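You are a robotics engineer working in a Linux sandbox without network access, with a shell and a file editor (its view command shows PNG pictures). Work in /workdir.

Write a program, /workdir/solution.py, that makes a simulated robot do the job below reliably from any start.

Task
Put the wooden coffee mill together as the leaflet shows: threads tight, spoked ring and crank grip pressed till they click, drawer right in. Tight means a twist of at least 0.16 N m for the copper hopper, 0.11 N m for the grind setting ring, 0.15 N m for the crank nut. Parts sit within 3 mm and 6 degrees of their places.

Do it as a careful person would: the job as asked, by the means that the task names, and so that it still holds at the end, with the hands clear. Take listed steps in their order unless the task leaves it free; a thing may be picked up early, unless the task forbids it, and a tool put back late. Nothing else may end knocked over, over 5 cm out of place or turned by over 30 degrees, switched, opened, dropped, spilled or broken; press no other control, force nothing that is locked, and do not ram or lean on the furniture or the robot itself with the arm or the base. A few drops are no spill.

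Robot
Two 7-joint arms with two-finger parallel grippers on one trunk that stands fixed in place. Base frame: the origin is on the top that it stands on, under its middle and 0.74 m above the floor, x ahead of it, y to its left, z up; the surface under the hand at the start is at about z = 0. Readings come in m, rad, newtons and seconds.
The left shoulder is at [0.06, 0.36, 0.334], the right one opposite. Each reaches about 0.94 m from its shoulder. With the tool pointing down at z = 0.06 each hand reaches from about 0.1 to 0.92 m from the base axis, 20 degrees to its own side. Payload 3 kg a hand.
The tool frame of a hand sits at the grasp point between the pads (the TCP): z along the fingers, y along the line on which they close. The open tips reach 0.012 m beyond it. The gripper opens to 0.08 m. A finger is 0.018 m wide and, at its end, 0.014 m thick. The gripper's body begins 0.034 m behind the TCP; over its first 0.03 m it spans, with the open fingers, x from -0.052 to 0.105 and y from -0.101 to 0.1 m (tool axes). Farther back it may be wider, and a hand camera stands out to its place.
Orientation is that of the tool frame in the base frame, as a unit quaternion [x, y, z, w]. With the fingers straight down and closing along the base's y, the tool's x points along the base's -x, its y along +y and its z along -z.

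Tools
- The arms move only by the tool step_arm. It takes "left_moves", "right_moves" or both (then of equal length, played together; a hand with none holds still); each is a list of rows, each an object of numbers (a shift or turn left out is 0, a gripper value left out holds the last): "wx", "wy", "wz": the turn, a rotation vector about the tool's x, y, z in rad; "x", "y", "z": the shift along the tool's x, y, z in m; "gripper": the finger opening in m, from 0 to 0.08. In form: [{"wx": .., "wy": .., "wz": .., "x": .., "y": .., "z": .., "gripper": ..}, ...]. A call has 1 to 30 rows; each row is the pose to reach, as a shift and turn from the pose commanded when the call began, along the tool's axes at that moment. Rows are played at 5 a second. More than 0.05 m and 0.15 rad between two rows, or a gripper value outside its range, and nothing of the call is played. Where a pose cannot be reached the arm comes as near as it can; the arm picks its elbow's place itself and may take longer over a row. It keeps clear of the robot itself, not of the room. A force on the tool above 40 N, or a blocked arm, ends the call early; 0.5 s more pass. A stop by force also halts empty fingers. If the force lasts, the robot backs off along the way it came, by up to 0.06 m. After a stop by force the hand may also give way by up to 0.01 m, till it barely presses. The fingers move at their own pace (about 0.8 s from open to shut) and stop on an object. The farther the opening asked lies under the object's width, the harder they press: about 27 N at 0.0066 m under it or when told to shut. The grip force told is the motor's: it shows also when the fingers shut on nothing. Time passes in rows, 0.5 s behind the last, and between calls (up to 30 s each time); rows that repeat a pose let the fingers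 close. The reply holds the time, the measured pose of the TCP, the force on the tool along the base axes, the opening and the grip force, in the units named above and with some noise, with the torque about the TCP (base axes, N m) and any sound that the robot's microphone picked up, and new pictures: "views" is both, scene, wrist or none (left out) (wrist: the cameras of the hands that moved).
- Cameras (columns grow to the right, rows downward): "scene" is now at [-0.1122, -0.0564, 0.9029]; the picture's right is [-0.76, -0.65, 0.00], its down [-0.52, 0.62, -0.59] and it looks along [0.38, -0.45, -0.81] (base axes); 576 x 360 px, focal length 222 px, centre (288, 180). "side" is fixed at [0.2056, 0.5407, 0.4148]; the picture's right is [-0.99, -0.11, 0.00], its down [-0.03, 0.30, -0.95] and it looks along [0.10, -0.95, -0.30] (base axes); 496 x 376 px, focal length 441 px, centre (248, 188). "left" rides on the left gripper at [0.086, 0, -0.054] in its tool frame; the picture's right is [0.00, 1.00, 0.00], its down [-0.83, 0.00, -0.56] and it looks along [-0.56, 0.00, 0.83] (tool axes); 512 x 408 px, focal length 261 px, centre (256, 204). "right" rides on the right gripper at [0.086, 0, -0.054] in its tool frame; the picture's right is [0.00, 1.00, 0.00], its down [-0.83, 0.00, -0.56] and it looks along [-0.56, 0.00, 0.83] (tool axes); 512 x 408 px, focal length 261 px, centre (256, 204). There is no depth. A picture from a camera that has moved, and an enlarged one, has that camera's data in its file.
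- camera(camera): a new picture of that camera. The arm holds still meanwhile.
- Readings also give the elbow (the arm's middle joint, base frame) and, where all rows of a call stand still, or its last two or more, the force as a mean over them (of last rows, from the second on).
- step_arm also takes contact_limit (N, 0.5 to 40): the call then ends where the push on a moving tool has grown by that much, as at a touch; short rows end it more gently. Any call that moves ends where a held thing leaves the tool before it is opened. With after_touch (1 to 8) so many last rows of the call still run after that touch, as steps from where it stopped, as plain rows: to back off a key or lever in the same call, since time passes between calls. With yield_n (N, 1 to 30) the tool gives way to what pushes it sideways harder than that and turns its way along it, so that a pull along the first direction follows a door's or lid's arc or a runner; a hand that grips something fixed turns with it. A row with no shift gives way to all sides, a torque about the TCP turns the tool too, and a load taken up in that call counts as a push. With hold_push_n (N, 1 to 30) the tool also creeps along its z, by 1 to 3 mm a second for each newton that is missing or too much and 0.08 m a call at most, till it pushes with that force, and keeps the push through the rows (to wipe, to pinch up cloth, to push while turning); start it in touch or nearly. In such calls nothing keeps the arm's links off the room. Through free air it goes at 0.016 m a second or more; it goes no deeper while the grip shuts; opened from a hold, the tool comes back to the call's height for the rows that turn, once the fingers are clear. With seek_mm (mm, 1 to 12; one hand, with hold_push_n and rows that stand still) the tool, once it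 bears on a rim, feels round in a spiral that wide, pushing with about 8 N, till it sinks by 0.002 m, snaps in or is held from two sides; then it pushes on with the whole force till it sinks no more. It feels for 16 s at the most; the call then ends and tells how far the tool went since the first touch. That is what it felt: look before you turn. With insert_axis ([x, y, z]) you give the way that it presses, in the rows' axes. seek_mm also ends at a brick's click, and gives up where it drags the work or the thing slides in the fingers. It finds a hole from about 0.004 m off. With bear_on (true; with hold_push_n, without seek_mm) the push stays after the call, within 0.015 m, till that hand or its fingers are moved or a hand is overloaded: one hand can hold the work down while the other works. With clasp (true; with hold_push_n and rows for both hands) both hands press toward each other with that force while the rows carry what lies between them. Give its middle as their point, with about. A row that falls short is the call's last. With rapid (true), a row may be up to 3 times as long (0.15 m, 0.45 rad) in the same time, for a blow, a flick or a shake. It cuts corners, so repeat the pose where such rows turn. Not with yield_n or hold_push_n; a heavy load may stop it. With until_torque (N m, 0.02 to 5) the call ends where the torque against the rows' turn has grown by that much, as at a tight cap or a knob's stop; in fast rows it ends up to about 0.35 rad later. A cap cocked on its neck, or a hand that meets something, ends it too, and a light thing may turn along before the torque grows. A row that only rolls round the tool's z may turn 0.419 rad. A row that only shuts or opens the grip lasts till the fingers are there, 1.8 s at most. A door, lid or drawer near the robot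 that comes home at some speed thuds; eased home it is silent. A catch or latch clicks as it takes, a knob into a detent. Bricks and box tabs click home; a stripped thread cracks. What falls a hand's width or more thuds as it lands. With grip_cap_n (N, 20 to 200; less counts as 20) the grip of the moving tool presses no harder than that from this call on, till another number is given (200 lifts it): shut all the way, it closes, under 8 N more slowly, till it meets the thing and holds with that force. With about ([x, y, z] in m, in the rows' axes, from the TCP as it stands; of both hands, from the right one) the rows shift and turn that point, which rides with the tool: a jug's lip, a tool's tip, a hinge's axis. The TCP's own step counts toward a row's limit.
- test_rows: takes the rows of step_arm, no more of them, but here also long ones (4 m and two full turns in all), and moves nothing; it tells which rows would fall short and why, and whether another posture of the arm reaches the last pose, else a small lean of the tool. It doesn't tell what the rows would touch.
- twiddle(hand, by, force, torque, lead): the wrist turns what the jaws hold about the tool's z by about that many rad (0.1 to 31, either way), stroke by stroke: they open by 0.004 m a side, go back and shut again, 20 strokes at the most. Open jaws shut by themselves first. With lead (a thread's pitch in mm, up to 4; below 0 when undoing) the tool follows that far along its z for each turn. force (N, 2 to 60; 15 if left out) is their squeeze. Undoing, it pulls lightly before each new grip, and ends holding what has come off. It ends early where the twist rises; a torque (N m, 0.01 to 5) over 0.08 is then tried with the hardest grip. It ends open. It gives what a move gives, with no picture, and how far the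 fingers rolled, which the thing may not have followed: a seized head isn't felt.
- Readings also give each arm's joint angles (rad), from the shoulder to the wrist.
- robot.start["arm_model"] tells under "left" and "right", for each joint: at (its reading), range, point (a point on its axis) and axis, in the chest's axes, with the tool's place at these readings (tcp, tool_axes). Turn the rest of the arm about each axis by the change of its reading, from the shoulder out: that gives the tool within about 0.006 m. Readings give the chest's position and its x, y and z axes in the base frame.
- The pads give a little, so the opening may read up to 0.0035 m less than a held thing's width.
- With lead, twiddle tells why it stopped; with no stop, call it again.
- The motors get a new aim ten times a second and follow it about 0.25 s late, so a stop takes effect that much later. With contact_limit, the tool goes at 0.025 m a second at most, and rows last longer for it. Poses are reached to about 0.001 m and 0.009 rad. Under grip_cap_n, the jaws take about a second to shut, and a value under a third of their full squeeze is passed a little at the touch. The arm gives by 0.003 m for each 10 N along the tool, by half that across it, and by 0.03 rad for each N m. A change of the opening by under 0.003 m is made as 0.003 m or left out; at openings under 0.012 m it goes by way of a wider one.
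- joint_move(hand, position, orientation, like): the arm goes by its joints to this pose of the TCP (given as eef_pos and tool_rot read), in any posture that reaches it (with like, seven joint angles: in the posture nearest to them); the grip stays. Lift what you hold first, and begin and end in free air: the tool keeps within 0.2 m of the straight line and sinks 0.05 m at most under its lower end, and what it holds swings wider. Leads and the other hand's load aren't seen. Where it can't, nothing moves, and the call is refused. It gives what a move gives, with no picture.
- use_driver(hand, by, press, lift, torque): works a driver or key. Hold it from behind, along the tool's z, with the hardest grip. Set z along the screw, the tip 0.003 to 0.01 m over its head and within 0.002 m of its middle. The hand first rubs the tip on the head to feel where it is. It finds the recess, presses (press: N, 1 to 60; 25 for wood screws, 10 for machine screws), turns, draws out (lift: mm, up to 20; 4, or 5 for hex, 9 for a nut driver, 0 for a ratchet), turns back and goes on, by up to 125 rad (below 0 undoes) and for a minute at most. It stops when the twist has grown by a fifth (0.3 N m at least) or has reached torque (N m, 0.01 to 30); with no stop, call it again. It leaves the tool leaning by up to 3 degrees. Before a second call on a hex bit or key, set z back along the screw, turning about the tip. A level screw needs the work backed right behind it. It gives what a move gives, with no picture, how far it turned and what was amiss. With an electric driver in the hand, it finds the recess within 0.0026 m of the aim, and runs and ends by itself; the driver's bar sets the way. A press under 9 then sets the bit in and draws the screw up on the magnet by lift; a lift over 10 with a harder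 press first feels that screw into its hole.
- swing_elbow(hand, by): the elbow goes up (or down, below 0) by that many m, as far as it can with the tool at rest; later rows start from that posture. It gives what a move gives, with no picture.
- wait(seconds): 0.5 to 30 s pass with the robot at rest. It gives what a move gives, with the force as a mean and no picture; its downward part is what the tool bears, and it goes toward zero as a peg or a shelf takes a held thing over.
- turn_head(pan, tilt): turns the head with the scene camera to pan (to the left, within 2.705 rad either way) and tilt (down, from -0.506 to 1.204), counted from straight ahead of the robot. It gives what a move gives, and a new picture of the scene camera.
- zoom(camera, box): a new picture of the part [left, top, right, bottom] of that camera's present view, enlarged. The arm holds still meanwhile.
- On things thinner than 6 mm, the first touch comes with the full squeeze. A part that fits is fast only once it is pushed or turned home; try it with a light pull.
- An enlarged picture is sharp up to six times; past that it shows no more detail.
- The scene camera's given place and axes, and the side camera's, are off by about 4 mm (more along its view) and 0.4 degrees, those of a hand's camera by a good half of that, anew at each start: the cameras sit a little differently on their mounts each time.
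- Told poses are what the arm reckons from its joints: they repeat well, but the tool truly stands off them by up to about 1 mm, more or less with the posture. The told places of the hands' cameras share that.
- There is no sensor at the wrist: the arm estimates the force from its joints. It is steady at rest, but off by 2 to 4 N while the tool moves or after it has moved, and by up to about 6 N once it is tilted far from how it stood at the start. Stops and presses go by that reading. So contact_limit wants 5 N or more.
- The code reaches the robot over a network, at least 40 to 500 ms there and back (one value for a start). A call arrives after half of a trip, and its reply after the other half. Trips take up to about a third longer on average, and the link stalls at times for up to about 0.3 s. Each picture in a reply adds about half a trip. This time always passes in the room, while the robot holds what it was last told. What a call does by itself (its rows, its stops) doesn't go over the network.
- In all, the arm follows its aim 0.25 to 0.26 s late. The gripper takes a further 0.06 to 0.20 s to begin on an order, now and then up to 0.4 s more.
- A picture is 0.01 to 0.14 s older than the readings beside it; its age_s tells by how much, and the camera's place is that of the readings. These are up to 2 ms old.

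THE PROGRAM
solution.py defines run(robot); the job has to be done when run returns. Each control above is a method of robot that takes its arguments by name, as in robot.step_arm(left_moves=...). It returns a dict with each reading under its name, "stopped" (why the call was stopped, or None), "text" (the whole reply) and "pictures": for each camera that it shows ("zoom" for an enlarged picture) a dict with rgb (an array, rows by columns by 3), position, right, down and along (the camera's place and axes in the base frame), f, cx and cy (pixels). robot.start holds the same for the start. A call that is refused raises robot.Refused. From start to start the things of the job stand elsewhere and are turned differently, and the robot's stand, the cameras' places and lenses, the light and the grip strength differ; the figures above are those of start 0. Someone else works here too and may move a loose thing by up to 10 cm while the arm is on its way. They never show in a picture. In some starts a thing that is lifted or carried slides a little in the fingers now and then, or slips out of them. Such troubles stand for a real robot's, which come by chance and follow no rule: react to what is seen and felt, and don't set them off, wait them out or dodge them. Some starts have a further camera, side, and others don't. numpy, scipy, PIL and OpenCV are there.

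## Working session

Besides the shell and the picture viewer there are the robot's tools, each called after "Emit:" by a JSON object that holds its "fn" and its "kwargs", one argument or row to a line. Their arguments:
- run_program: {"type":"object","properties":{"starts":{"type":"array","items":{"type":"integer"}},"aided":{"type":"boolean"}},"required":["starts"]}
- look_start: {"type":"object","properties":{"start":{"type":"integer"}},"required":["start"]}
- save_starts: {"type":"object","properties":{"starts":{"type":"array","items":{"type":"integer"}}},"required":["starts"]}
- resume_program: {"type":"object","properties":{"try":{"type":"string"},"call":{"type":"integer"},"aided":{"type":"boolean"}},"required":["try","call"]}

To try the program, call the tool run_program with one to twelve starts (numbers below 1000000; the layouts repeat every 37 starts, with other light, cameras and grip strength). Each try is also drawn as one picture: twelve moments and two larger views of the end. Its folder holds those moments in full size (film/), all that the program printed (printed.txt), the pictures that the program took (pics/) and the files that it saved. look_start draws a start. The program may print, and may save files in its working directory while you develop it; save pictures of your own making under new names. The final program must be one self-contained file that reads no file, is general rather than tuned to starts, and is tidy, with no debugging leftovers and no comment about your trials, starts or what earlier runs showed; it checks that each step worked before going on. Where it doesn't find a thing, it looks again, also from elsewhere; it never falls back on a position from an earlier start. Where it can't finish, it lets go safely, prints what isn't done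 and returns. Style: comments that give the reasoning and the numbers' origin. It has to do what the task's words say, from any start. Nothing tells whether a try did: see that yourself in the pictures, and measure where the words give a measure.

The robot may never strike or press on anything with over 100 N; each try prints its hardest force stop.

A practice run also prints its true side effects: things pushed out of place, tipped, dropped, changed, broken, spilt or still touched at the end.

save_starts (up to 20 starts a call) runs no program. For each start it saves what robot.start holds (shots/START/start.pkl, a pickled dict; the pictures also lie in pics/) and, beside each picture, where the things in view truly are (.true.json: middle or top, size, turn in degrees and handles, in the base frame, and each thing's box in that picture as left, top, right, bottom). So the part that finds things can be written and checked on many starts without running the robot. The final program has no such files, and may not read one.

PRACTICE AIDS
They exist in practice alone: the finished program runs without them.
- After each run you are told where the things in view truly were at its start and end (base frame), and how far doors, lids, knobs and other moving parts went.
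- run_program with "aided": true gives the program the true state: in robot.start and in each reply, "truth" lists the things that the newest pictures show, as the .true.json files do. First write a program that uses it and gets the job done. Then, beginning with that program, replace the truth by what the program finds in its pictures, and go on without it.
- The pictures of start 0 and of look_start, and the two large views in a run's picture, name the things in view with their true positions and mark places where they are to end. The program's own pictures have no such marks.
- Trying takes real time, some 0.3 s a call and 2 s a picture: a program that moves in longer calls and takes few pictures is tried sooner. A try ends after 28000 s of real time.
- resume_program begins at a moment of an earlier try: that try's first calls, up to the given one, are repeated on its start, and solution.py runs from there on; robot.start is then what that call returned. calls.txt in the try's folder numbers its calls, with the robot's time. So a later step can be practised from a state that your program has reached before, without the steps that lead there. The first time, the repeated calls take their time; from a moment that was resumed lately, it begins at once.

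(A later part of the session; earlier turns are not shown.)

```bash
cd /workdir; cat dev/src/70_job.py
```

```text
# --------------------------------------------------------------------------------------
# The job, in the leaflet's order. Places are given on the mill.
# --------------------------------------------------------------------------------------
SEATS = {model: pose(np.array(place) * MM) for model, place in {
    DRAWER: (0, -20, 10), BURR: (0, 0, 70), SHAFT: (0, 0, 58), HOPPER: (0, 0, 70), SPOKED: (0, 0, 120),
    BUSH: (0, 0, 124.8), SETTING: (0, 0, 132), SPACER: (0, 0, 152), CRANK: (0, 0, 161),
    NUT: (0, 0, 171), GRIP: (72, 0, 171)}.items()}
# How far over its seat a part first meets something that guides it, and how far over it the
# part then comes to rest, on the start of its thread or on its catch (mm).
ENTRY = {BURR: 10, SHAFT: 12, HOPPER: 10, SPOKED: 5, BUSH: 47, SETTING: 8, SPACER: 20, CRANK: 22, NUT: 12, GRIP: 13}
RESTS = {HOPPER: 4.5, SPOKED: 1.6, SETTING: 4.5, NUT: 5.5, GRIP: 2}
PITCH = {HOPPER: 1.5 * MM, SETTING: 1.5 * MM, NUT: 0.8 * MM}
STROKE, LAST_TURN = 2.0, 0.25        # rad
# Offsets (mm) for the tries after each look: along the camera's view, which is less sure, and across it.
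PECKS = [[(0, 0), (0, 0)], [(0, 0), (0.9, 0), (-0.9, 0)], [(0, 0), (0, 0.8), (0, -0.8), (1.7, 0), (-1.7, 0)],
         [(0, 0), (0.9, 0.8), (-0.9, -0.8), (0.9, -0.8), (-0.9, 0.8)], [(0, 0), (2.5, 0), (-2.5, 0)],
         [(0, 0), (0, 1.6), (0, -1.6)]]
DROOP = swung(np.eye(4), np.array([0.009, 0, 0]), (0, 7 * DEG, 0))    # the crank, till its nut is tight


class Job(Hands):
    def on_mill(self, x, y, z):
        return carry(self.cell.mill.frame, np.array([x, y, z]) * MM)

    def foot(self, arm):
        """Where the load's origin is on the mill."""
        return (inverse(self.cell.mill.frame) @ arm.tool @ arm.in_hand)[:3, 3]

    def note_fitted(self, thing, on_mill):
        self.cell.fitted[thing] = on_mill
        self.cell.set_mill(self.cell.mill.frame)

    # ---- drawer ----
    def drawer_ways(self, grasp, mill=None):
        """Down in front of the opening, and in till the fingers are near the mill."""
        mill = self.cell.mill.frame if mill is None else mill
        return [[mill @ pose(np.array(place) * MM) @ grasp
                 for place in ((0, -116, 90), (0, -116, 11.5), (0, -59, 11.5))]]

    def turn_mill(self):
        """Slides the mill round by its collar where it opens towards something that stays."""
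        cell, mill, drawer = self.cell, self.cell.mill, self.cell.things[DRAWER]
        for _ in range(10):
            start, options = mill.frame, []

            def lane(frame):
                mill.frame = frame
                found = cheapest(self.best_way(arm, self.drawer_ways(hold.tool), hold.opening, drawer,
                                               inverse(hold.tool), True)
                                 for arm in cell.arms for hold in HOLDS[DRAWER] if hold.cost < 0.5)
                mill.frame = start
                return found

            if lane(start):
                return
            for yaw in np.array([25, -25, 45, -45, 65, -65, 90, -90]) * DEG:
                for shift in np.array([(0, 0, 0), (-20, 0, 0), (0, 20, 0), (0, -20, 0)]) * MM:
                    end = shifted(start @ upright(0, 0, 0, yaw), shift)
                    use = lane(end)
                    for arm, hold in itertools.product(cell.arms, HOLDS[MILL]) if use else []:
                        ways = [way_down(start @ hold.tool, LIFT) + way_down(end @ hold.tool, LIFT)[::-1]]
                        way = self.best_way(arm, ways, hold.opening, mill, inverse(hold.tool), True)
                        if way:
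                            way.cost += use.cost + 2 * abs(yaw)
                            way.hold, way.in_hand, way.end, way.use = hold, inverse(hold.tool), end, use
                            options.append(way)
                    if options:
                        break
                if options:
                    break
            way = cheapest(options)
            if way is None:
                break
            if way.in_way:
                self.move(way.in_way[0], [way.room, way.use.room])
                continue
            self.take(mill, way)
            way.arm.line(way.end @ way.hold.tool, 0.005)
            self.let_go(way.arm)
            way.arm.rise(LIFT)
            self.see_mill(way.arm)
        raise Trouble("there is no room in front of the mill for the drawer")

    def see_front(self, arms):
        return self.inspect(arms, yaw_of(self.cell.mill.frame) + np.array([90, 65, 115, 40, 140]) * DEG)

    def start_drawer(self, drawer):
        """Slides the drawer in as far as the fingers can go with it."""
        self.turn_mill()
        grasp = self.prepare(drawer, HOLDS[DRAWER], self.drawer_ways, self.cell.arms)
        arm, back = grasp.arm, (0, DRAWER.high[1], 0)
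        self.see_front([arm])       # now, since the drawer in the hand hides the mill
        self.take(drawer, grasp)
        self.bring(arm, self.drawer_ways)
        self.see_load(arm)
        arm.line(self.drawer_ways(inverse(arm.in_hand))[0][1], 0.015)
        arm.line(arm.putting(back, self.on_mill(0, -57, 11.5)))
        if self.feel(arm, arm.putting(back, self.on_mill(0, -2.5, 11.5))) > 5 * MM:
            arm.line(arm.putting(back, self.on_mill(0, -60, 11.5)), 0.01)
            raise Trouble("the drawer caught on its way in")
        self.let_go(arm)
        self.note_fitted(drawer, pose((0, -0.059, 0.010)))
        arm.rise(LIFT)

    def push_drawer(self, drawer):
        """Pushes the knob with shut fingers. The mill slides at 7 N, so this cannot force anything."""
        cell = self.cell

        def ways():
            # The pads' side is 9 mm from the TCP. At 38 mm the tips are level with the knob's middle.
            out = cell.fitted[drawer][1, 3] + DRAWER.low[1] - 0.02
            home = SEATS[DRAWER][1, 3] + DRAWER.low[1] - 0.009
            return [[cell.mill.frame @ pose(place, hand_rot(side * np.pi / 2, -side * pitch * DEG))
                     for place in ((0, out, 0.11), (0, out, 0.038), (0, home + 2 * MM, 0.038))]
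                    for side in (1, -1) for pitch in (0, 10, 20)]

        way = cheapest(self.best_way(arm, ways(), 0, drawer) for arm in cell.arms)
        if way:
            self.see_front([way.arm])
            way = self.best_way(way.arm, ways(), 0, drawer)
        if way is None:
            raise Trouble("no hand reaches the drawer's knob")
        arm = way.arm
        self.go(way)
        arm.fingers(0)
        self.feel(arm, way.tools[1])
        self.feel(arm, way.tools[2], 0.012)
        arm.line(way.tools[1], 0.02)
        arm.rise(LIFT, 0.02)
        self.note_fitted(drawer, SEATS[DRAWER])
        return arm

    # ---- parts that go on from above ----
    def seats(self, model):
        """The poses on the mill that a part may take."""
        if model is CRANK:
            # Any side of the square will do for now that leaves the left free for the stopping hand.
            seats = [upright(0, 0, 0, self.square + k * np.pi / 2) @ SEATS[CRANK] for k in range(4)]
            return [seat for seat in seats if (self.cell.mill.frame @ seat)[1, 0] < 0.3]
        seat = SEATS[model]
        if model is GRIP:
            seat = upright(0, 0, 0, yaw_of(self.cell.fitted[self.cell.things[CRANK]])) @ seat
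        return [seat @ upright(0, 0, 0, spin) for spin in YAWS]

    def work_on(self, model, rise):
        """The ways down to a part's seat; the hopper needs room for a stroke there, too."""
        twist = STROKE if model is HOPPER else 0

        def work(grasp):
            places = [self.cell.mill.frame @ seat for seat in self.seats(model)]
            return [way_down(place @ grasp, rise) + [place @ upright(0, 0, 0, -twist) @ grasp] for place in places]
        return work

    @staticmethod
    def holds_on(model):
        """twiddle needs the tool along the thread, and only the pads' grooves keep burr and grip upright."""
        return [hold for hold in HOLDS[model] if hold.lean < (1 if model in (BURR, SETTING, NUT, GRIP) else 56) * DEG]

    def arms_for(self, model):
        """Only the left hand has room to lie level at the crank, so the right one turns the nut."""
        return [self.cell.right] if model is NUT else self.cell.arms

    def see_guide(self, arm):
        """How far the shaft's tip or the crank's pin, which takes the load, is from where the mill puts it."""
        cell = self.cell
        if SEATS[arm.load.model][2, 3] < SEATS[BUSH][2, 3]:
            return np.zeros(3)
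        guide, tip = (CRANK, (CRANK_LENGTH, 0, 0.015)) if arm.load.model is GRIP else (SHAFT, (0, 0, 0.113))
        guide = cell.things[guide]
        picture = cell.look(arm, carry(guide.frame, tip), 0.035)
        cell.screen(picture, [guide], arm)
        start, _ = best_shift(picture, guide.model, guide.frame, np.eye(3)[:2], 3 * MM, 0.3 * MM)
        frame, share = fit(picture, guide.model, guide.frame, np.eye(4), [MM, MM, 0, 0, 0, 0], 0.6 * MM, start)
        return (frame - guide.frame)[:3, 3] * (share > GOOD_FIT)

    def lower_on(self, thing):
        """Fetches a part and lowers it till it rests; the hand still holds it then."""
        cell, model = self.cell, thing.model
        top = max(other.frame[2, 3] + other.model.height for other in cell.fitted)
        rise = top + 0.012 - SEATS[model][2, 3]
        work = self.work_on(model, rise)
        grasp = self.prepare(thing, self.holds_on(model), work, self.arms_for(model))
        self.take(thing, grasp)
        arm = grasp.arm
        way = self.bring(arm, work)
        planned = inverse(cell.mill.frame) @ way.tools[1] @ arm.in_hand
        rest, taken = SEATS[model][2, 3] + RESTS.get(model, 0) * MM, arm.in_hand
        for offsets, askew in zip(PECKS, np.array([0, 0, 10, -10, 20, -20]) * DEG * (model is CRANK)):
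            self.see_load(arm)
            # Heights are known better from the grasp than from the picture, unless the part has slid.
            if abs((arm.tool @ (arm.in_hand - taken))[2, 3]) > 1.5 * MM:
                taken = arm.in_hand
            self.see_mill(arm)
            on_mill = planned @ upright(0, 0, 0, askew)
            seat = shifted(cell.mill.frame @ on_mill, self.see_guide(arm))
            above = shifted(seat @ inverse(arm.in_hand), rise * UP)
            if tilt_of(inverse(above) @ way.tools[0]) > 4 * DEG and not self.best_way(
                    arm, [way_down(seat @ inverse(arm.in_hand), rise)], arm.hold.opening, thing, arm.in_hand):
                raise Trouble(f"the {thing} has swung round in the fingers")
            arm.line(shifted(above, -5 * MM * UP))
            sideways, stuck = unit(arm.tool[:3, 1] * (1, 1, 0)), None
            # If it lands on a rim, it is lifted a little and tried a millimetre or two aside.
            for forward, aside in np.array(offsets) * MM:
                aim = np.r_[seat[:2, 3], rest - 3 * MM] + forward * np.cross(sideways, UP) + aside * sideways
                if stuck:
                    arm.line(arm.putting((0, 0, 0), np.r_[aim[:2], stuck + 2.5 * MM]))
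                self.feel(arm, arm.putting((0, 0, 0), aim), 0.1 if stuck else (ENTRY[model] + 7) * MM)
                stuck = (arm.tool @ arm.in_hand)[2, 3]
                if (arm.tool @ taken)[2, 3] < rest + (2 if model in (SPOKED, SETTING) else 3) * MM:
                    self.note_fitted(thing, on_mill @ DROOP if model is CRANK else on_mill)
                    return arm
            arm.line(above, 0.01)
        raise Trouble(f"the {thing} does not go down to its place")

    def leave(self, arm):
        self.let_go(arm)
        self.cell.set_mill(self.cell.mill.frame)
        arm.rise(0.07, 0.02)

    # ---- threads and catches ----
    def screw_by_strokes(self, arm):
        """Screws the hopper down with the leaning hand, which twiddle cannot do.

        The torque reading drifts as the arm moves, so a stop counts only if the next try
        ends at once, too."""
        axis, first = self.on_mill(0, 0, 100), arm.command

        def at(angle, before):
            sunk = min(PITCH[HOPPER] * (before + angle) / (2 * np.pi), RESTS[HOPPER] * MM)
            return shifted(swung(first, axis, -angle * UP), -sunk * UP)

        for done in np.arange(0, 5 * 2 * np.pi, STROKE):
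            angle, last_stop = 0.0, -np.inf
            while angle < STROKE - 0.05:
                step = 0.02 if angle - last_stop < 0.15 else 0.1
                angles = np.arange(angle + step, STROKE + step / 2, step)[:20]
                stopped = arm.play([at(a, done) for a in angles], until_torque=0.3)["stopped"]
                angle = -rotvec_of(arm.tool[:3, :3] @ first[:3, :3].T)[2] if stopped else angles[-1]
                if stopped and angle - last_stop < 0.1:
                    return
                last_stop = angle if stopped else last_stop
            arm.fingers(arm.hold.opening)
            arm.line(at(0, done + STROKE))
            arm.fingers(0)
        raise Trouble("the hopper does not get tight")

    def twiddle(self, arm, torque):
        """Runs a thread down. A call ends after a minute, and a stop counts only if the next try ends at once."""
        model, rolled = arm.load.model, 0.0
        while rolled < (RESTS[model] * MM / PITCH[model] + 3) * 2 * np.pi:
            reply = self.cell.call("twiddle", hand=arm.side, by=31, force=15, torque=torque, lead=PITCH[model] / MM)
            arm.expect(arm.tool, True)
            rolled += max(reply["fingers rolled"], 2)
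            if reply["stopped"] and reply["fingers rolled"] < 1.5:
                break
        # The torque reading is off by as much as the thread needs. A last turn with the hardest grip
        # does not go by it: the pads slip on the nut at 0.3 N m, the spoked ring in the hopper at 0.2.
        arm.fingers(arm.hold.opening)
        arm.line(arm.command @ upright(0, 0, 0, -LAST_TURN))
        arm.fingers(0, grip_cap_n=200)
        arm.play(between(arm.command, arm.command @ upright(0, 0, 0, LAST_TURN), 1, 0.03))

    def clicked(self):
        return bool(re.search("snap|click", " ".join(self.cell.sounds)))

    def press(self, arm):
        """Pushes straight down, two millimetres at a time, till the catch is heard."""
        self.cell.sounds.clear()
        for _ in range(8):
            arm.play([shifted(arm.command, -0.5 * MM * k * UP) for k in range(1, 5)], contact_limit=30)
            if self.clicked():
                return
            if arm.reading("wrist_force")[2] > 33:
                break
        raise Trouble("no click was heard")

    def press_ring(self):
        """Presses the spoked ring home with the finger tips, on its hub or on what sits on that."""
        cell = self.cell
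        top, opening = next((cell.things[model], opening) for model, opening in
                            ((SETTING, 0.025), (BUSH, 0.012), (SPOKED, 0.015)) if cell.things[model] in cell.fitted)

        def ways():
            tips = carry(top.frame, (0, 0, top.model.height + FINGER_TIP + 5 * MM))
            return [way_down(pose(tips, hand_rot(yaw)), 0.06) for yaw in YAWS]

        way = cheapest(self.best_way(arm, ways(), opening, top) for arm in cell.arms)
        if way is None:
            raise Trouble("no hand gets above the spoked ring")
        arm = way.arm
        self.go(way)
        arm.fingers(OPEN)
        self.see_mill(arm)
        arm.fingers(opening)
        tool = pose(ways()[0][1][:3, 3], way.tools[1][:3, :3])
        arm.line(shifted(tool, 0.045 * UP))
        try:
            self.feel(arm, shifted(tool, -7 * MM * UP), 0.012)
            self.press(arm)
        finally:
            arm.rise(0.06, 0.02)

    # ---- crank ----
    def see_square(self):
        """Looks how the shaft's square stands; the shaft turns freely and has been brushed."""
        cell = self.cell
        arm, _ = self.inspect(cell.arms)
        frame = cell.things[SHAFT].frame @ upright(0, 0, 0, -yaw_of(cell.fitted[cell.things[SHAFT]]))
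        picture = cell.look(arm, carry(frame, SQUARE.middle), 0.03)
        cell.screen(picture, [], arm)
        frame, _ = best_turn(picture, SQUARE, frame, frame[:3, 3], np.arange(-45, 45, 3) * DEG, 1.5 * MM, 0.2 * MM)
        self.square = yaw_of(inverse(cell.mill.frame) @ frame)
        return picture, frame

    def see_crank(self, arms):
        """Looks which way the crank points; gives the angle from the leaflet's direction."""
        cell, crank, grip = self.cell, self.cell.things[CRANK], self.cell.things[GRIP]
        arm, _ = self.inspect(arms)
        turning = [thing for thing in (crank, grip) if thing in cell.fitted]
        picture = cell.look(arm, self.on_mill(0, 0, 170), 0.18)
        cell.screen(picture, turning, arm)
        model = joined("crank", [(thing.model, inverse(crank.frame) @ thing.frame) for thing in turning])
        axis = self.on_mill(0, 0, 166)
        frame, _ = best_turn(picture, model, crank.frame, axis, np.arange(0, 360, 2.5) * DEG, 0, 2 * MM)
        frame, share = fit(picture, model, frame, pose(axis), [0.5 * MM] * 3 + [1 * DEG, 1 * DEG, 3 * DEG])
        if share < GOOD_FIT:
            raise Trouble("the crank is not seen on the shaft")
        change = upright(0, 0, 0, yaw_of(frame) - yaw_of(crank.frame))
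        for thing in turning:
            self.note_fitted(thing, change @ cell.fitted[thing])
        return yaw_of(cell.fitted[crank])

    def stop_crank(self, arm):
        """Holds the other hand's shut fingers into the crank's circle, level, under the turning hand.

        Without that, shaft and crank go round with the nut."""
        cell, helper = self.cell, arm.other
        crank = cell.things[CRANK].frame[:3, 0]
        ways = []
        for heading, pitch in itertools.product(YAWS, np.array([-90, -100, -80, 90, 100]) * DEG):
            rot = hand_rot(heading, pitch)
            inward = unit(rot[:, 2] * (1, 1, 0))
            if -inward @ crank < np.cos(30 * DEG):
                tool = pose(self.on_mill(0, 0, 163) - CRANK_LENGTH * inward, rot)
                ways.append([shifted(tool, -0.06 * inward), tool])
        sweep = norm(HAND_BALLS[:, :2]) + HAND_BALLS[:, 3]
        cell.fixtures.append(round_block(pose(arm.tool[:3, 3]), sweep.max(), (0.027, 0.15)))
        try:
            way = self.best_way(helper, ways, 0, other_joints=arm.joints)
            if way is None:
                raise Trouble("the other hand does not reach the crank")
            helper.fingers(0)
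            helper.travel(way.posture)
            self.feel(helper, way.tools[1])
        finally:
            cell.fixtures.pop()
        return way

    def aim_crank(self):
        """Turns the crank by its tight nut till it points as in the leaflet."""
        cell, nut, hold = self.cell, self.cell.things[NUT], HOLDS[NUT][0]
        for _ in range(4):
            angle = self.see_crank(cell.arms)
            if abs(angle) < 1.2 * DEG:
                return

            def ways():
                tools = [cell.mill.frame @ seat @ hold.tool for seat in self.seats(NUT)]
                return [way_down(tool, 0.06) + [tool @ upright(0, 0, 0, angle)] for tool in tools]

            way = cheapest(self.best_way(arm, ways(), hold.opening, nut) for arm in cell.arms)
            if way is None:
                break
            arm, on_mill = way.arm, inverse(cell.mill.frame) @ way.tools[1]
            self.go(way)
            arm.fingers(hold.opening)
            self.see_mill(arm)
            self.close_on(nut, arm, hold, cell.mill.frame @ on_mill)
            arm.line(arm.command @ upright(0, 0, 0, angle))
            for thing in (cell.things[CRANK], cell.things[GRIP]):
                if thing in cell.fitted:
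                    cell.fitted[thing] = upright(0, 0, 0, -angle) @ cell.fitted[thing]
            self.leave(arm)
        raise Trouble("the crank does not point as in the leaflet")

    def press_grip(self, grip):
        """Squeezes grip and crank between the fingers of a level hand.

        A push from above on the crank's end would lever the spoked ring out of its catch."""
        cell, crank = self.cell, self.cell.things[CRANK]
        top = GRIP.height + (CRANK.solids[0].half[2] * 2 + RESTS[GRIP] * MM / 2)
        opening = top + 0.018

        def way_in(rot):
            tool = pose(carry(crank.frame, (CRANK_LENGTH, 0, top / 2)), rot) @ pose((0, 0, -0.003))
            return [tool @ pose((0, 0, -0.06)), tool]

        rots = [turn(2, yaw_of(crank.frame) + swing * DEG) @ turn(1, -np.pi / 2) @ turn(2, side * np.pi / 2)
                for swing in range(-80, 81, 20) for side in (1, -1)]
        way = cheapest(self.best_way(arm, [way_in(rot) for rot in rots], opening, grip) for arm in cell.arms)
        if way is None:
            raise Trouble("no hand lies level at the crank grip")
        arm = way.arm
        self.go(way)
        arm.fingers(opening)
        self.see_mill(arm)
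        tool = way_in(way.tools[1][:3, :3])[1]
        if self.feel(arm, tool) < 2 * MM:
            cell.sounds.clear()
            arm.fingers(0, grip_cap_n=24)
            arm.fingers(opening, grip_cap_n=200)
        arm.line(way.tools[0], 0.015)
        if not self.clicked():
            raise Trouble("the crank grip did not click")

    def fit(self, thing):
        cell, model = self.cell, thing.model
        if model is DRAWER:
            self.start_drawer(thing)
            self.push_drawer(thing)
            return
        if model is CRANK:
            self.see_square()
        arm = self.lower_on(thing)
        if model is HOPPER:
            self.screw_by_strokes(arm)
        elif model is SPOKED:
            self.press(arm)
        elif model is SETTING:
            self.twiddle(arm, 0.2)
        elif model is NUT:
            way = self.stop_crank(arm)
            self.twiddle(arm, 0.25)
            way.arm.line(way.tools[0])
            way.arm.park()
            crank = cell.things[CRANK]
            self.note_fitted(crank, cell.fitted[crank] @ inverse(DROOP))
        self.leave(arm)
        if model is NUT:
            self.see_crank(cell.arms)
        if model is GRIP:
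            self.press_grip(thing)
            self.aim_crank()
```

```bash
cd /workdir; cat dev/hooks.py dev/x9.py dev/build.sh dev/off.py dev/feas.py dev/p.sh dev/lib.py dev/tile.py dev/pics.py dev/truth.py; ls; ls runs | tail -30
```

```text
# ======================= development hooks (not part of the final program) =======================
import pickle,time,traceback,os
np.set_printoptions(precision=2,suppress=True,linewidth=170)
SHORT={'wooden coffee mill':MILL,'grounds drawer':DRAWER,'ring burr':BURR,'burr shaft':SHAFT,'bronze bush':BUSH,'crank spacer':SPACER,'mill crank':CRANK,'copper hopper':HOPPER,'spoked bearing ring':SPOKED,'grind setting ring':SETTING,'crank nut':NUT,'crank grip':GRIP,'shaft holder':HOLDER,'leaflet':'leaflet'}
DEV=SimpleNamespace(n=0,pic=0,truth={},verbose=True,t0=time.time())
def true_frame(m,t):
    f=upright(*t['centre'],t['yaw']*DEG)
    return f@pose(-m.middle*np.array([not m.round,not m.round,1]))
def note_truth(r):
    for t in r.get('truth') or []:
        m=SHORT.get(t['name'])
        if m is None or (m=='leaflet' and t['centre'][1]>0.05): continue
        DEV.truth[m]=t
def say(*a): print(f'[{DEV.n}]',*a,flush=True)
def extra_text(r):
    keep=[l for l in r['text'].split('\n') if l and not l.startswith(('stops so far','left joints allow','right joints allow','t:','left_','right_','chest','head pan','truth','picture','Picture'))]
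    return ' / '.join(keep).replace('the force on the tool changed by as much as was asked; the commanded pose now lies on the row\'s line, as far along as the tool got','touch')[:420]
_call=Cell.call
def call(self,name,**kw):
    try: r=_call(self,name,**kw)
    except self.robot.Refused as e:
        raise
    DEV.n+=1; note_truth(r)
    side=kw.get('hand') or('left' if 'left_moves' in kw else 'right')
    opts={k:v for k,v in kw.items() if not k.endswith('_moves') and k not in('hand','position','orientation','like')}
    if name in('zoom','camera'): return r
    x=extra_text(r)
    if x or r['stopped'] or(DEV.verbose and opts):
        say(name,side[0],opts,np.array(r[side+'_eef_pos'])*1e3,'F',r[side+'_wrist_force'],'T',r[side+'_wrist_torque'],'w %.1f'%(r[side+'_width']*1e3),'|',x)
    return r
Cell.call=call
def overlay(P,items,tag):
    im=P.rgb[:,:,::-1].copy()
    for model,frame in items:
        own,n=P.outline(model,frame)
        for u in P.project(carry(frame,own)): cv2.circle(im,(int((u[0]-.5)*16),int((u[1]-.5)*16)),12,(255,255,0),-1,cv2.LINE_AA,4)
    im=np.ascontiguousarray(im[::-1,::-1] if P.tool is not None else im); cv2.putText(im,tag,(4,400),0,.5,(0,255,255),1,cv2.LINE_AA)
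    DEV.pic+=1; cv2.imwrite(f'fit{DEV.pic:03d}_c{DEV.n}.jpg',im)
    pickle.dump(dict(rgb=P.rgb,f=P.focal,cx=P.centre[0],cy=P.centre[1],camera=P.camera,tool=P.tool,items=[(m.name,f) for m,f in items],fingers=[f for _,f in P.fingers]),open(f'fit{DEV.pic:03d}.pkl','wb'))
_fit=fit
def fit(P,model,frame,*a,**k):
    f,share=_fit(P,model,frame,*a,**k)
    if getattr(DEV,'quiet',0): DEV.last=P; DEV.shares.append(round(share,2)); return f,share
    overlay(P,[(model,f)],f'{model.name} {share:.2f}')
    say(f'  fit{DEV.pic:03d}',model.name,'at',f[:3,3]*1e3,'yaw %.1f tilt %.1f share %.2f'%(yaw_of(f)/DEG,tilt_of(f)/DEG,share))
    return f,share
_cal=Cell.calibrate
def calibrate(self,arm):
    _cal(self,arm); e=self.mount_error[arm]; say('calibrated',arm.side,e[:3,3]*1e3,rotvec_of(e[:3,:3])*1e3,'mill',self.mill.frame[:3,3]*1e3,yaw_of(self.mill.frame)/DEG)
Cell.calibrate=calibrate
_see=Hands.see_load
def see_load(self,arm,*a,**k):
    b=arm.in_hand; DEV.quiet=1; DEV.shares=[]
    try: _see(self,arm,*a,**k)
    finally:
        DEV.quiet=0; d=arm.in_hand@inverse(b)
        if DEV.shares: overlay(DEV.last,[(arm.load.model,DEV.last.tool@arm.in_hand)],str(DEV.shares))
        say(f'  fit{DEV.pic:03d} in hand moved',(arm.in_hand-b)[:3,3]*1e3,rotvec_of(d[:3,:3])/DEG,DEV.shares)
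Hands.see_load=see_load
_plan=Planner.plan
def describe(g): return g and '%s cost %.1f+%.1f w%.0f pitch %.0f in way %s'%(g.arm.side,g.cost,g.use.cost,g.hold.width*1e3,np.arcsin(g.hold.tool[2,0])/DEG,[str(t) for t in g.in_way+g.use.in_way])
def plan(self,thing,*a,**k):
    t=time.time();p=_plan(self,thing,*a,**k)
    say('plan',thing,describe(p[0]),'uses',[(u.arm.side[0],round(float(u.cost),1)) for u in p[1][:3]],'%.1fs'%(time.time()-t)); return p
Planner.plan=plan
_pm=Planner.plan_move
def plan_move(self,thing,*a,**k):
    t=time.time();p=_pm(self,thing,*a,**k)
    say('  move',thing,describe(p),thing.frame[:2,3],'->',p and p.use.tools[-1][:2,3],'%.1fs'%(time.time()-t)); return p
Planner.plan_move=plan_move
def from_truth(cell,line):
    note_truth(cell.robot.start); I=np.eye(4); L=line; cell.wall=L-.71; cell.tape=L
    for m,t in DEV.truth.items():
        if m!='leaflet':
            cell.things[m].frame=true_frame(m,t)
            if m is not SHAFT: cell.things[m].frame[2,3]=0
            if t['tilt']>30 and m.round: cell.things[m].frame=upright(*t['centre'][:2],0,(t['yaw']+33)*DEG)@m.resting(turn(1,t['tilt']*DEG))
    b=[box_block(I,(-1,1.5),(-2,L-.71),(-1,2)),box_block(I,(.73,2),(-2,2),(-1,2)),box_block(I,(.25,.5),(L+.025,L+.9),(0,.075)),box_block(I,(.15,.8),(L+.18,L+.9),(0,.075)),box_block(I,(.4,.8),(L+.2,L+.9),(0,.16)),round_block(I,.055,(0,.2)),box_block(I,(-.2,.02),(-.05,.05),(0,1))]
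    for y in(-.36,.36): b+=[round_block(pose((.06,y,0)),.075,(0,.27)),box_block(pose((.06,y,0)),(-.16,.05),(-.095,.095),(0,.1))]
    t=DEV.truth['leaflet']
    for f in(upright(.624,L+.268,0,-np.pi/2),upright(*t['centre'][:2],0,t['yaw']*DEG)):
        b.append(box_block(f@pose((0,-.0965,0),turn(0,-.52)),(-.21,.21),(0,.2),(-.02,.31)))
    cell.fixtures=b
def tr(*ms):
    for m in ms: t=DEV.truth.get(m); say('  truth',m.name,t and(t['centre'],t['yaw'],t['tilt'],t['foot_top_z']))
def save_state(cell,name):
    pickle.dump(dict(frames={m.name:t.frame for m,t in cell.things.items()},fitted={t.model.name:f for t,f in cell.fitted.items()},err={a.side:e for a,e in cell.mount_error.items()},fix=cell.fixtures,wall=cell.wall,
        mount={a.side:m for a,m in cell.mount.items()},start=dict(cell.robot.start,truth=None,pictures={k:dict(p,rgb=p['rgb'].shape) for k,p in cell.robot.start['pictures'].items()}),n=DEV.n,load={a.side:(a.load and a.load.model.name,a.in_hand,a.hold and (a.hold.tool,a.hold.width)) for a in cell.arms}),open(name+'.state','wb')); say('saved',name)
class Resumed:
    def __init__(s,robot,start): s.r=robot; s.start=dict(start,**{k:v for k,v in robot.start.items() if k not in('pictures','arm_model')})
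    def __getattr__(s,n): return getattr(s.r,n)
def restore(robot):
    import base64,zlib
    st,start=pickle.loads(zlib.decompress(base64.b64decode(STATE)))
    for p in start['pictures'].values(): p['rgb']=np.zeros(p['rgb'],np.uint8)
    c=Cell(Resumed(robot,start)); by={m.name:t for m,t in c.things.items()}
    for n,f in st['frames'].items(): by[n].frame=f
    c.fitted={by[n]:f for n,f in st['fitted'].items()}; c.fixtures=st['fix']; c.wall=st['wall']; c.tape=c.wall+.71; DEV.n=st['n']
    for k,v in st.get('more',{}).items(): setattr(c,k,v)
    for a in c.arms:
        c.mount[a]=st['mount'][a.side]
        if a.side in st['err']: c.mount_error[a]=st['err'][a.side]
        n,a.in_hand,h=st['load'][a.side]
        if n: a.load=by[n]; a.hold=Hold(*h)
    note_truth(robot.start)
    return c
def show(a,tag=''):
    r=a.cell.reply;s=a.side;say(tag,a.tool[:3,3]*1e3,'yaw %.1f'%(yaw_of(a.tool)/DEG),'F',r[s+'_wrist_force'],'T',r[s+'_wrist_torque'],'w %.1f'%(a.width*1e3))
def show(a,tag=''):
    r=a.cell.reply;s=a.side;say(tag,a.tool[:3,3]*1e3,'yaw %.1f'%(yaw_of(a.tool)/DEG),'F',r[s+'_wrist_force'],'T',r[s+'_wrist_torque'],'w %.1f'%(a.width*1e3))
def state(c,tag):
    c.call('camera',camera='scene')
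    say(tag,[(m.name.split()[-1],DEV.truth[m]['yaw'],DEV.truth[m]['tilt'],DEV.truth[m]['foot_top_z'][0]) for m in(MILL,HOPPER,SPOKED,SETTING,SHAFT,CRANK,NUT,GRIP)])
_sq=Job.see_square
def see_square(s):
    P,f=_sq(s); overlay(P,[(SQUARE,f)],'square'); say('square',wrap(yaw_of(f),np.pi/2)/DEG,f[:3,3]*1e3,'pic',DEV.pic); state(s.cell,'sq')
Job.see_square=see_square
_sg=Job.see_guide
def see_guide(s,a):
    d=_sg(s,a); say('  guide',d*1e3); return d
Job.see_guide=see_guide
_lo=Job.lower_on
def lower_on(s,t):
    a=_lo(s,t); say('  landed',t,s.foot(a)*1e3); return a
Job.lower_on=lower_on
def pop_it(j):
    c=j.cell; grip=c.things[GRIP]; top=carry(grip.frame,(0,0,GRIP.height+FINGER_TIP+.004))
    way=cheapest(j.best_way(a,[way_down(pose(top,hand_rot(yaw_of(c.things[CRANK].frame)+s)),.05) for s in(0,np.pi)],.014,grip) for a in c.arms)
    j.go(way); a=way.arm; a.fingers(.014); c.sounds.clear(); j.feel(a,shifted(way.tools[1],-.008*UP),.02)
    for k in range(8):
        if c.sounds: break
        a.play([shifted(a.command,-MM*UP)]*3); show(a,'push')
    a.rise(.06,.02); state(c,'popped'); j.press_ring(); state(c,'repressed')
def run(robot):
    DEV.verbose=False
    try:
        c=Cell(robot); j=Job(c); from_truth(c,.167); y=DEV.truth[MILL]['centre'][1]
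        for a in c.arms: a.other.park(); c.calibrate(a)
        for m in list(SEATS):
            say('=====',m.name)
            for k in range(4):
                th=c.things[m]
                try:
                    if th.lies:
                        a=j.face(th.middle,.2,c.arms); P=c.look(a,th.middle,th.model.size+.04); th.frame,sh=c.search(P,m,th.frame,.012,np.pi)
                    j.fit(th); break
                except Trouble as e:
                    say('TROUBLE',e); c.call('camera',camera='left'); c.call('camera',camera='right'); c.call('camera',camera='scene'); tr(m)
                    if any(a.load for a in c.arms) or k==3 or th in c.fitted or 'stopped' in str(e): raise
                    for o in c.things.values():
                        if o.frame is None or o is th:
                            t=DEV.truth[o.model]; o.frame=true_frame(o.model,t); tr(o.model)
                            if t['foot_top_z'][0]>.02: raise
                            if o.model is not SHAFT: o.frame[2,3]=0
                            if t['tilt']>30: o.frame=upright(*t['centre'][:2])@o.model.resting(turn(1,t['tilt']*DEG))
                    for a in c.arms:
                        if a.tool[2,3]<.08: a.fingers(min(a.width+.04,.08)); a.rise(.08)
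            if m in(NUT,GRIP): state(c,'done')
        pop_it(j)
        for a in c.arms: a.park()
    except Exception: traceback.print_exc(file=__import__('sys').stdout,limit=-2)
    state(c,'end'); print('.'*1400)
#!/bin/sh
# build.sh            -> final program;  build.sh FILE... -> development build with hooks and the given files
cd /workdir
if [ $# -eq 0 ]; then cat dev/src/*.py > solution.py; else cat dev/src/*.py dev/hooks.py "$@" > solution.py; fi
python3 -m py_compile solution.py && rm -rf __pycache__
# offline harness: a Cell from a start's truth with a kinematic stand-in for the robot
from lib import *
exec(compile(open('/workdir/dev/hooks.py').read(),'hooks','exec'))
LINES={0:-.033,2:-.033,11:-.033,29:-.033,5:-.133,13:-.133,6:.117,9:.117,10:.117,23:.117,35:.117,12:.067,17:.067,18:.067,20:.067,32:.067,33:.067}
class Mock:
    class Refused(Exception): pass
    def __init__(s,n):
        s.start=pickle.load(open(f'/workdir/shots/{n}/start.pkl','rb'))
        s.start['truth']=[t for cam in('left','right','side','scene') if os.path.exists(f'/workdir/shots/{n}/pics/000_{cam}.true.json') for t in json.load(open(f'/workdir/shots/{n}/pics/000_{cam}.true.json'))['things']]
        s.state={k:v for k,v in s.start.items() if k.startswith(('left_','right_'))}; s.state.update(stopped=None,text='',pictures={}); s.calls=0; s.worst=1
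    def arm(s,side): return getattr(s.cell,side)
    def put(s,side,q):
        t=s.arm(side).tool_at(q); s.state.update({side+'_joint angles':list(q),side+'_eef_pos':list(t[:3,3]),side+'_tool_rot':list(Rotation.from_matrix(t[:3,:3]).as_quat())})
    def joint_move(s,hand,position,orientation,like): s.put(hand,np.array(like)); return dict(s.state)
    def step_arm(s,**kw):
        for side in('left','right'):
            rows=kw.get(side+'_moves')
            if not rows: continue
            a=s.arm(side); assert len(rows)<=30
            tools=[a.command@pose([r.get(k,0) for k in 'xyz'],Rotation.from_rotvec([r.get('w'+k,0) for k in 'xyz']).as_matrix()) for r in rows]
            fine=[t for p,q in zip([a.command]+tools,tools) for t in between(p,q,.012,.06)]
            way,good=a.follow(a.joints,fine)
            gap=a.link_gap(way[:,0],s.cell.blocks(),a.other.joints).min()
            if not good[0] or gap<.004: say('!!! MOCK bad line',side,good[0],'gap %.3f'%gap,tools[-1][:3,3],traceback.extract_stack(limit=7)[0].name,traceback.extract_stack(limit=6)[0].name,traceback.extract_stack(limit=5)[0].name)
            s.put(side,way[-1,0])
            for r in rows:
                if 'gripper' in r: s.state[side+'_width']=r['gripper'] if r['gripper']>0 else getattr(a,'mock_width',0)
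        return dict(s.state)
def cell_of(n):
    DEV.truth.clear(); r=Mock(n); c=Cell(r); r.cell=c; from_truth(c,LINES.get(n%37,.167)); return c
from off import *
Hands.locate=lambda s,t,a,*k,**kw: None
Hands.see_load=lambda s,a: None
Hands.see_mill=lambda s,a: None
_co=Hands.close_on
def close_on(s,t,a,h,tool): a.mock_width=h.width; _co(s,t,a,h,tool)
Hands.close_on=close_on
def see_square(s): s.inspect(s.cell.arms); s.square=np.random.uniform(-.7,.7)
Job.see_square=see_square
def see_crank(s,arms): s.inspect(arms); return yaw_of(s.cell.fitted[s.cell.things[CRANK]])
Job.see_crank=see_crank
_sc=Job.stop_crank
def stop_crank(s,a):
    w=_sc(s,a); cr=s.cell.things[CRANK]; d=-w.tools[1][:3,2]; s.note_fitted(cr,upright(0,0,0,np.arctan2(d[1],d[0])+.3-yaw_of(s.cell.mill.frame))@SEATS[CRANK]@DROOP); say('post',w.arm.side,'cost %.1f'%w.cost,w.tools[1][:3,2],w.tools[1][2,0]); return w
Job.stop_crank=stop_crank
Job.press=lambda s,a:None; Job.see_guide=lambda s,a:np.zeros(3); Job.clicked=lambda s:True; Job.twiddle=lambda s,*a:None
_st=Job.screw_by_strokes
def st(s,a):
    try:_st(s,a)
    except Trouble: pass
Job.screw_by_strokes=st
DEV.verbose=False
for n in map(int,sys.argv[1:]):
    print('=== start',n); t0=time.time(); c=cell_of(n); j=Job(c)
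    try:
        miss=[m.name for m,t in c.things.items() if t.frame is None]
        if miss: print('unknown',miss)
        for m in SEATS:
            if c.things[m].frame is not None: j.fit(c.things[m])
        j.press_ring()
        for a in c.arms: a.park()
        print('RESULT',n,'ok %.0fs'%(time.time()-t0),DEV.n,'calls')
    except Exception as e:
        print('RESULT',n,'FAIL',repr(e),'%.0fs'%(time.time()-t0))
        if not isinstance(e,Trouble): traceback.print_exc(file=sys.stdout)
    DEV.n=0
#!/bin/sh
# prints the last run's log (or that of run $1)
d=$(ls -d /workdir/runs/$1* | tail -1); echo $d; grep -v '^\.\.\.\.' $d/printed.txt | cut -c1-${2:-260}
import os
os.environ['OMP_NUM_THREADS']='1'
import pickle,glob,sys,json,time
sys.path.insert(0,'/workdir/dev')
from tile import tile
for f in sorted(glob.glob('/workdir/dev/src/*.py')): exec(compile(open(f).read(),f,'exec'))
np.set_printoptions(precision=3,suppress=True,linewidth=170)
def campose(p):
    R=np.c_[p['right'],p['down'],p['along']];u,_,v=np.linalg.svd(R);return pose(p['position'],u@v)
def draw(P,items,scale=1,rot=True):
    im=cv2.resize(P.rgb[:,:,::-1],None,fx=scale,fy=scale,interpolation=cv2.INTER_CUBIC)
    for model,frame in items:
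        own,n=P.outline(model,frame);uv=P.project(carry(frame,own))
        for u in uv: cv2.circle(im,(int((u[0]*scale-.5)*16),int((u[1]*scale-.5)*16)),13,(255,255,0),-1,cv2.LINE_AA,4)
    return im[::-1,::-1] if rot else im
MODELS=dict(mill=MILL,drawer=DRAWER,burr=BURR,shaft=SHAFT,holder=HOLDER,hopper=HOPPER,spoked=SPOKED,bush=BUSH,setting=SETTING,spacer=SPACER,crank=CRANK,nut=NUT,grip=GRIP)
def true_frame(n,t):
    m=MODELS[n];f=upright(*t['centre'],t['yaw']*DEG)
    return f@pose(-m.middle*np.array([not m.round,not m.round,1]))
import sys,cv2,numpy as np,pickle,os
def tile(ims,cols=3,names=None,out='/workdir/dev/o.png',size=None):
    if size: ims=[cv2.resize(i,size,interpolation=cv2.INTER_AREA) for i in ims]
    H=max(i.shape[0] for i in ims);W=max(i.shape[1] for i in ims)
    rows=(len(ims)+cols-1)//cols; o=np.zeros((rows*H,cols*W,3),np.uint8)
    for k,i in enumerate(ims):
        i=np.ascontiguousarray(i).copy()
        if names: cv2.putText(i,str(names[k]),(4,16),0,0.55,(0,255,255),1,cv2.LINE_AA)
        o[k//cols*H:k//cols*H+i.shape[0],k%cols*W:k%cols*W+i.shape[1]]=i
    cv2.imwrite(out,o)
if __name__=='__main__':
    a=sys.argv[1:]; cols=int(a.pop(0)); rot=False; size=None
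    if a[0]=='r': rot=True; a.pop(0)
    if a[0].startswith('s='): size=tuple(map(int,a.pop(0)[2:].split('x')))
    ims=[pickle.load(open(f,'rb'))['rgb'][:,:,::-1] if f.endswith('pkl') else cv2.imread(f) for f in a]
    if rot: ims=[i[::-1,::-1] for i in ims]
    tile(ims,cols,[os.path.basename(f)[:-4] for f in a],size=size)
from lib import *
BYNAME={m.name:m for m in list(MODELS.values())+[SQUARE]}
def load_fit(path):
    d=pickle.load(open(path,'rb'))
    fing=[(s,f) for s,f in zip([s for s in FINGER_SCREENS for _ in (0,1)],d['fingers'])]
    P=Picture(dict(rgb=d['rgb'],f=d['f'],cx=d['cx'],cy=d['cy']),d['camera'],fing,d['tool'])
    return P,d['items']
def free_fit(P,model,frame,spread,reach=2e-3,rounds=(1,.6,.35,.2,.2)):
    axes=pose(carry(frame,model.middle))
    n,sh=adjust([(P,model)],lambda n:[nudged(frame,axes,n)],spread,reach*np.array(rounds))
    return nudged(frame,axes,n),sh
import json,numpy as np
short={'wooden coffee mill':'mill','grounds drawer':'drawer','ring burr':'burr','burr shaft':'shaft','bronze bush':'bush','crank spacer':'spacer','mill crank':'crank','copper hopper':'hopper','spoked bearing ring':'spoked','grind setting ring':'setting','crank nut':'nut','crank grip':'grip','shaft holder':'holder','leaflet':'leaflet'}
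def load(s):
    th=json.load(open(f'/workdir/shots/{s}/pics/000_scene.true.json'))['things']
    D={}
    for t in th:
        n=short.get(t['name'],t['name'])
        if n=='leaflet' and t['centre'][1]>0.05: n='leaflet2'
        D[n]=t
    return D
dev
pics
runs
shots
solution.py
start0
stats.py
stats.txt
stats2.py
013_start2
014_start2
015_start2
016_start2
017_start2
018_start2
019_start24
020_start24
021_start24
022_start3
023_start3
024_start20
024_start24
024_start3
024_start4
025_start3
026_start3
027_start25
027_start3
028_start25
028_start3
029_start21
029_start25
029_start3
030_start21
030_start28
030_start3
030_start8
031_start3
032_start3
```

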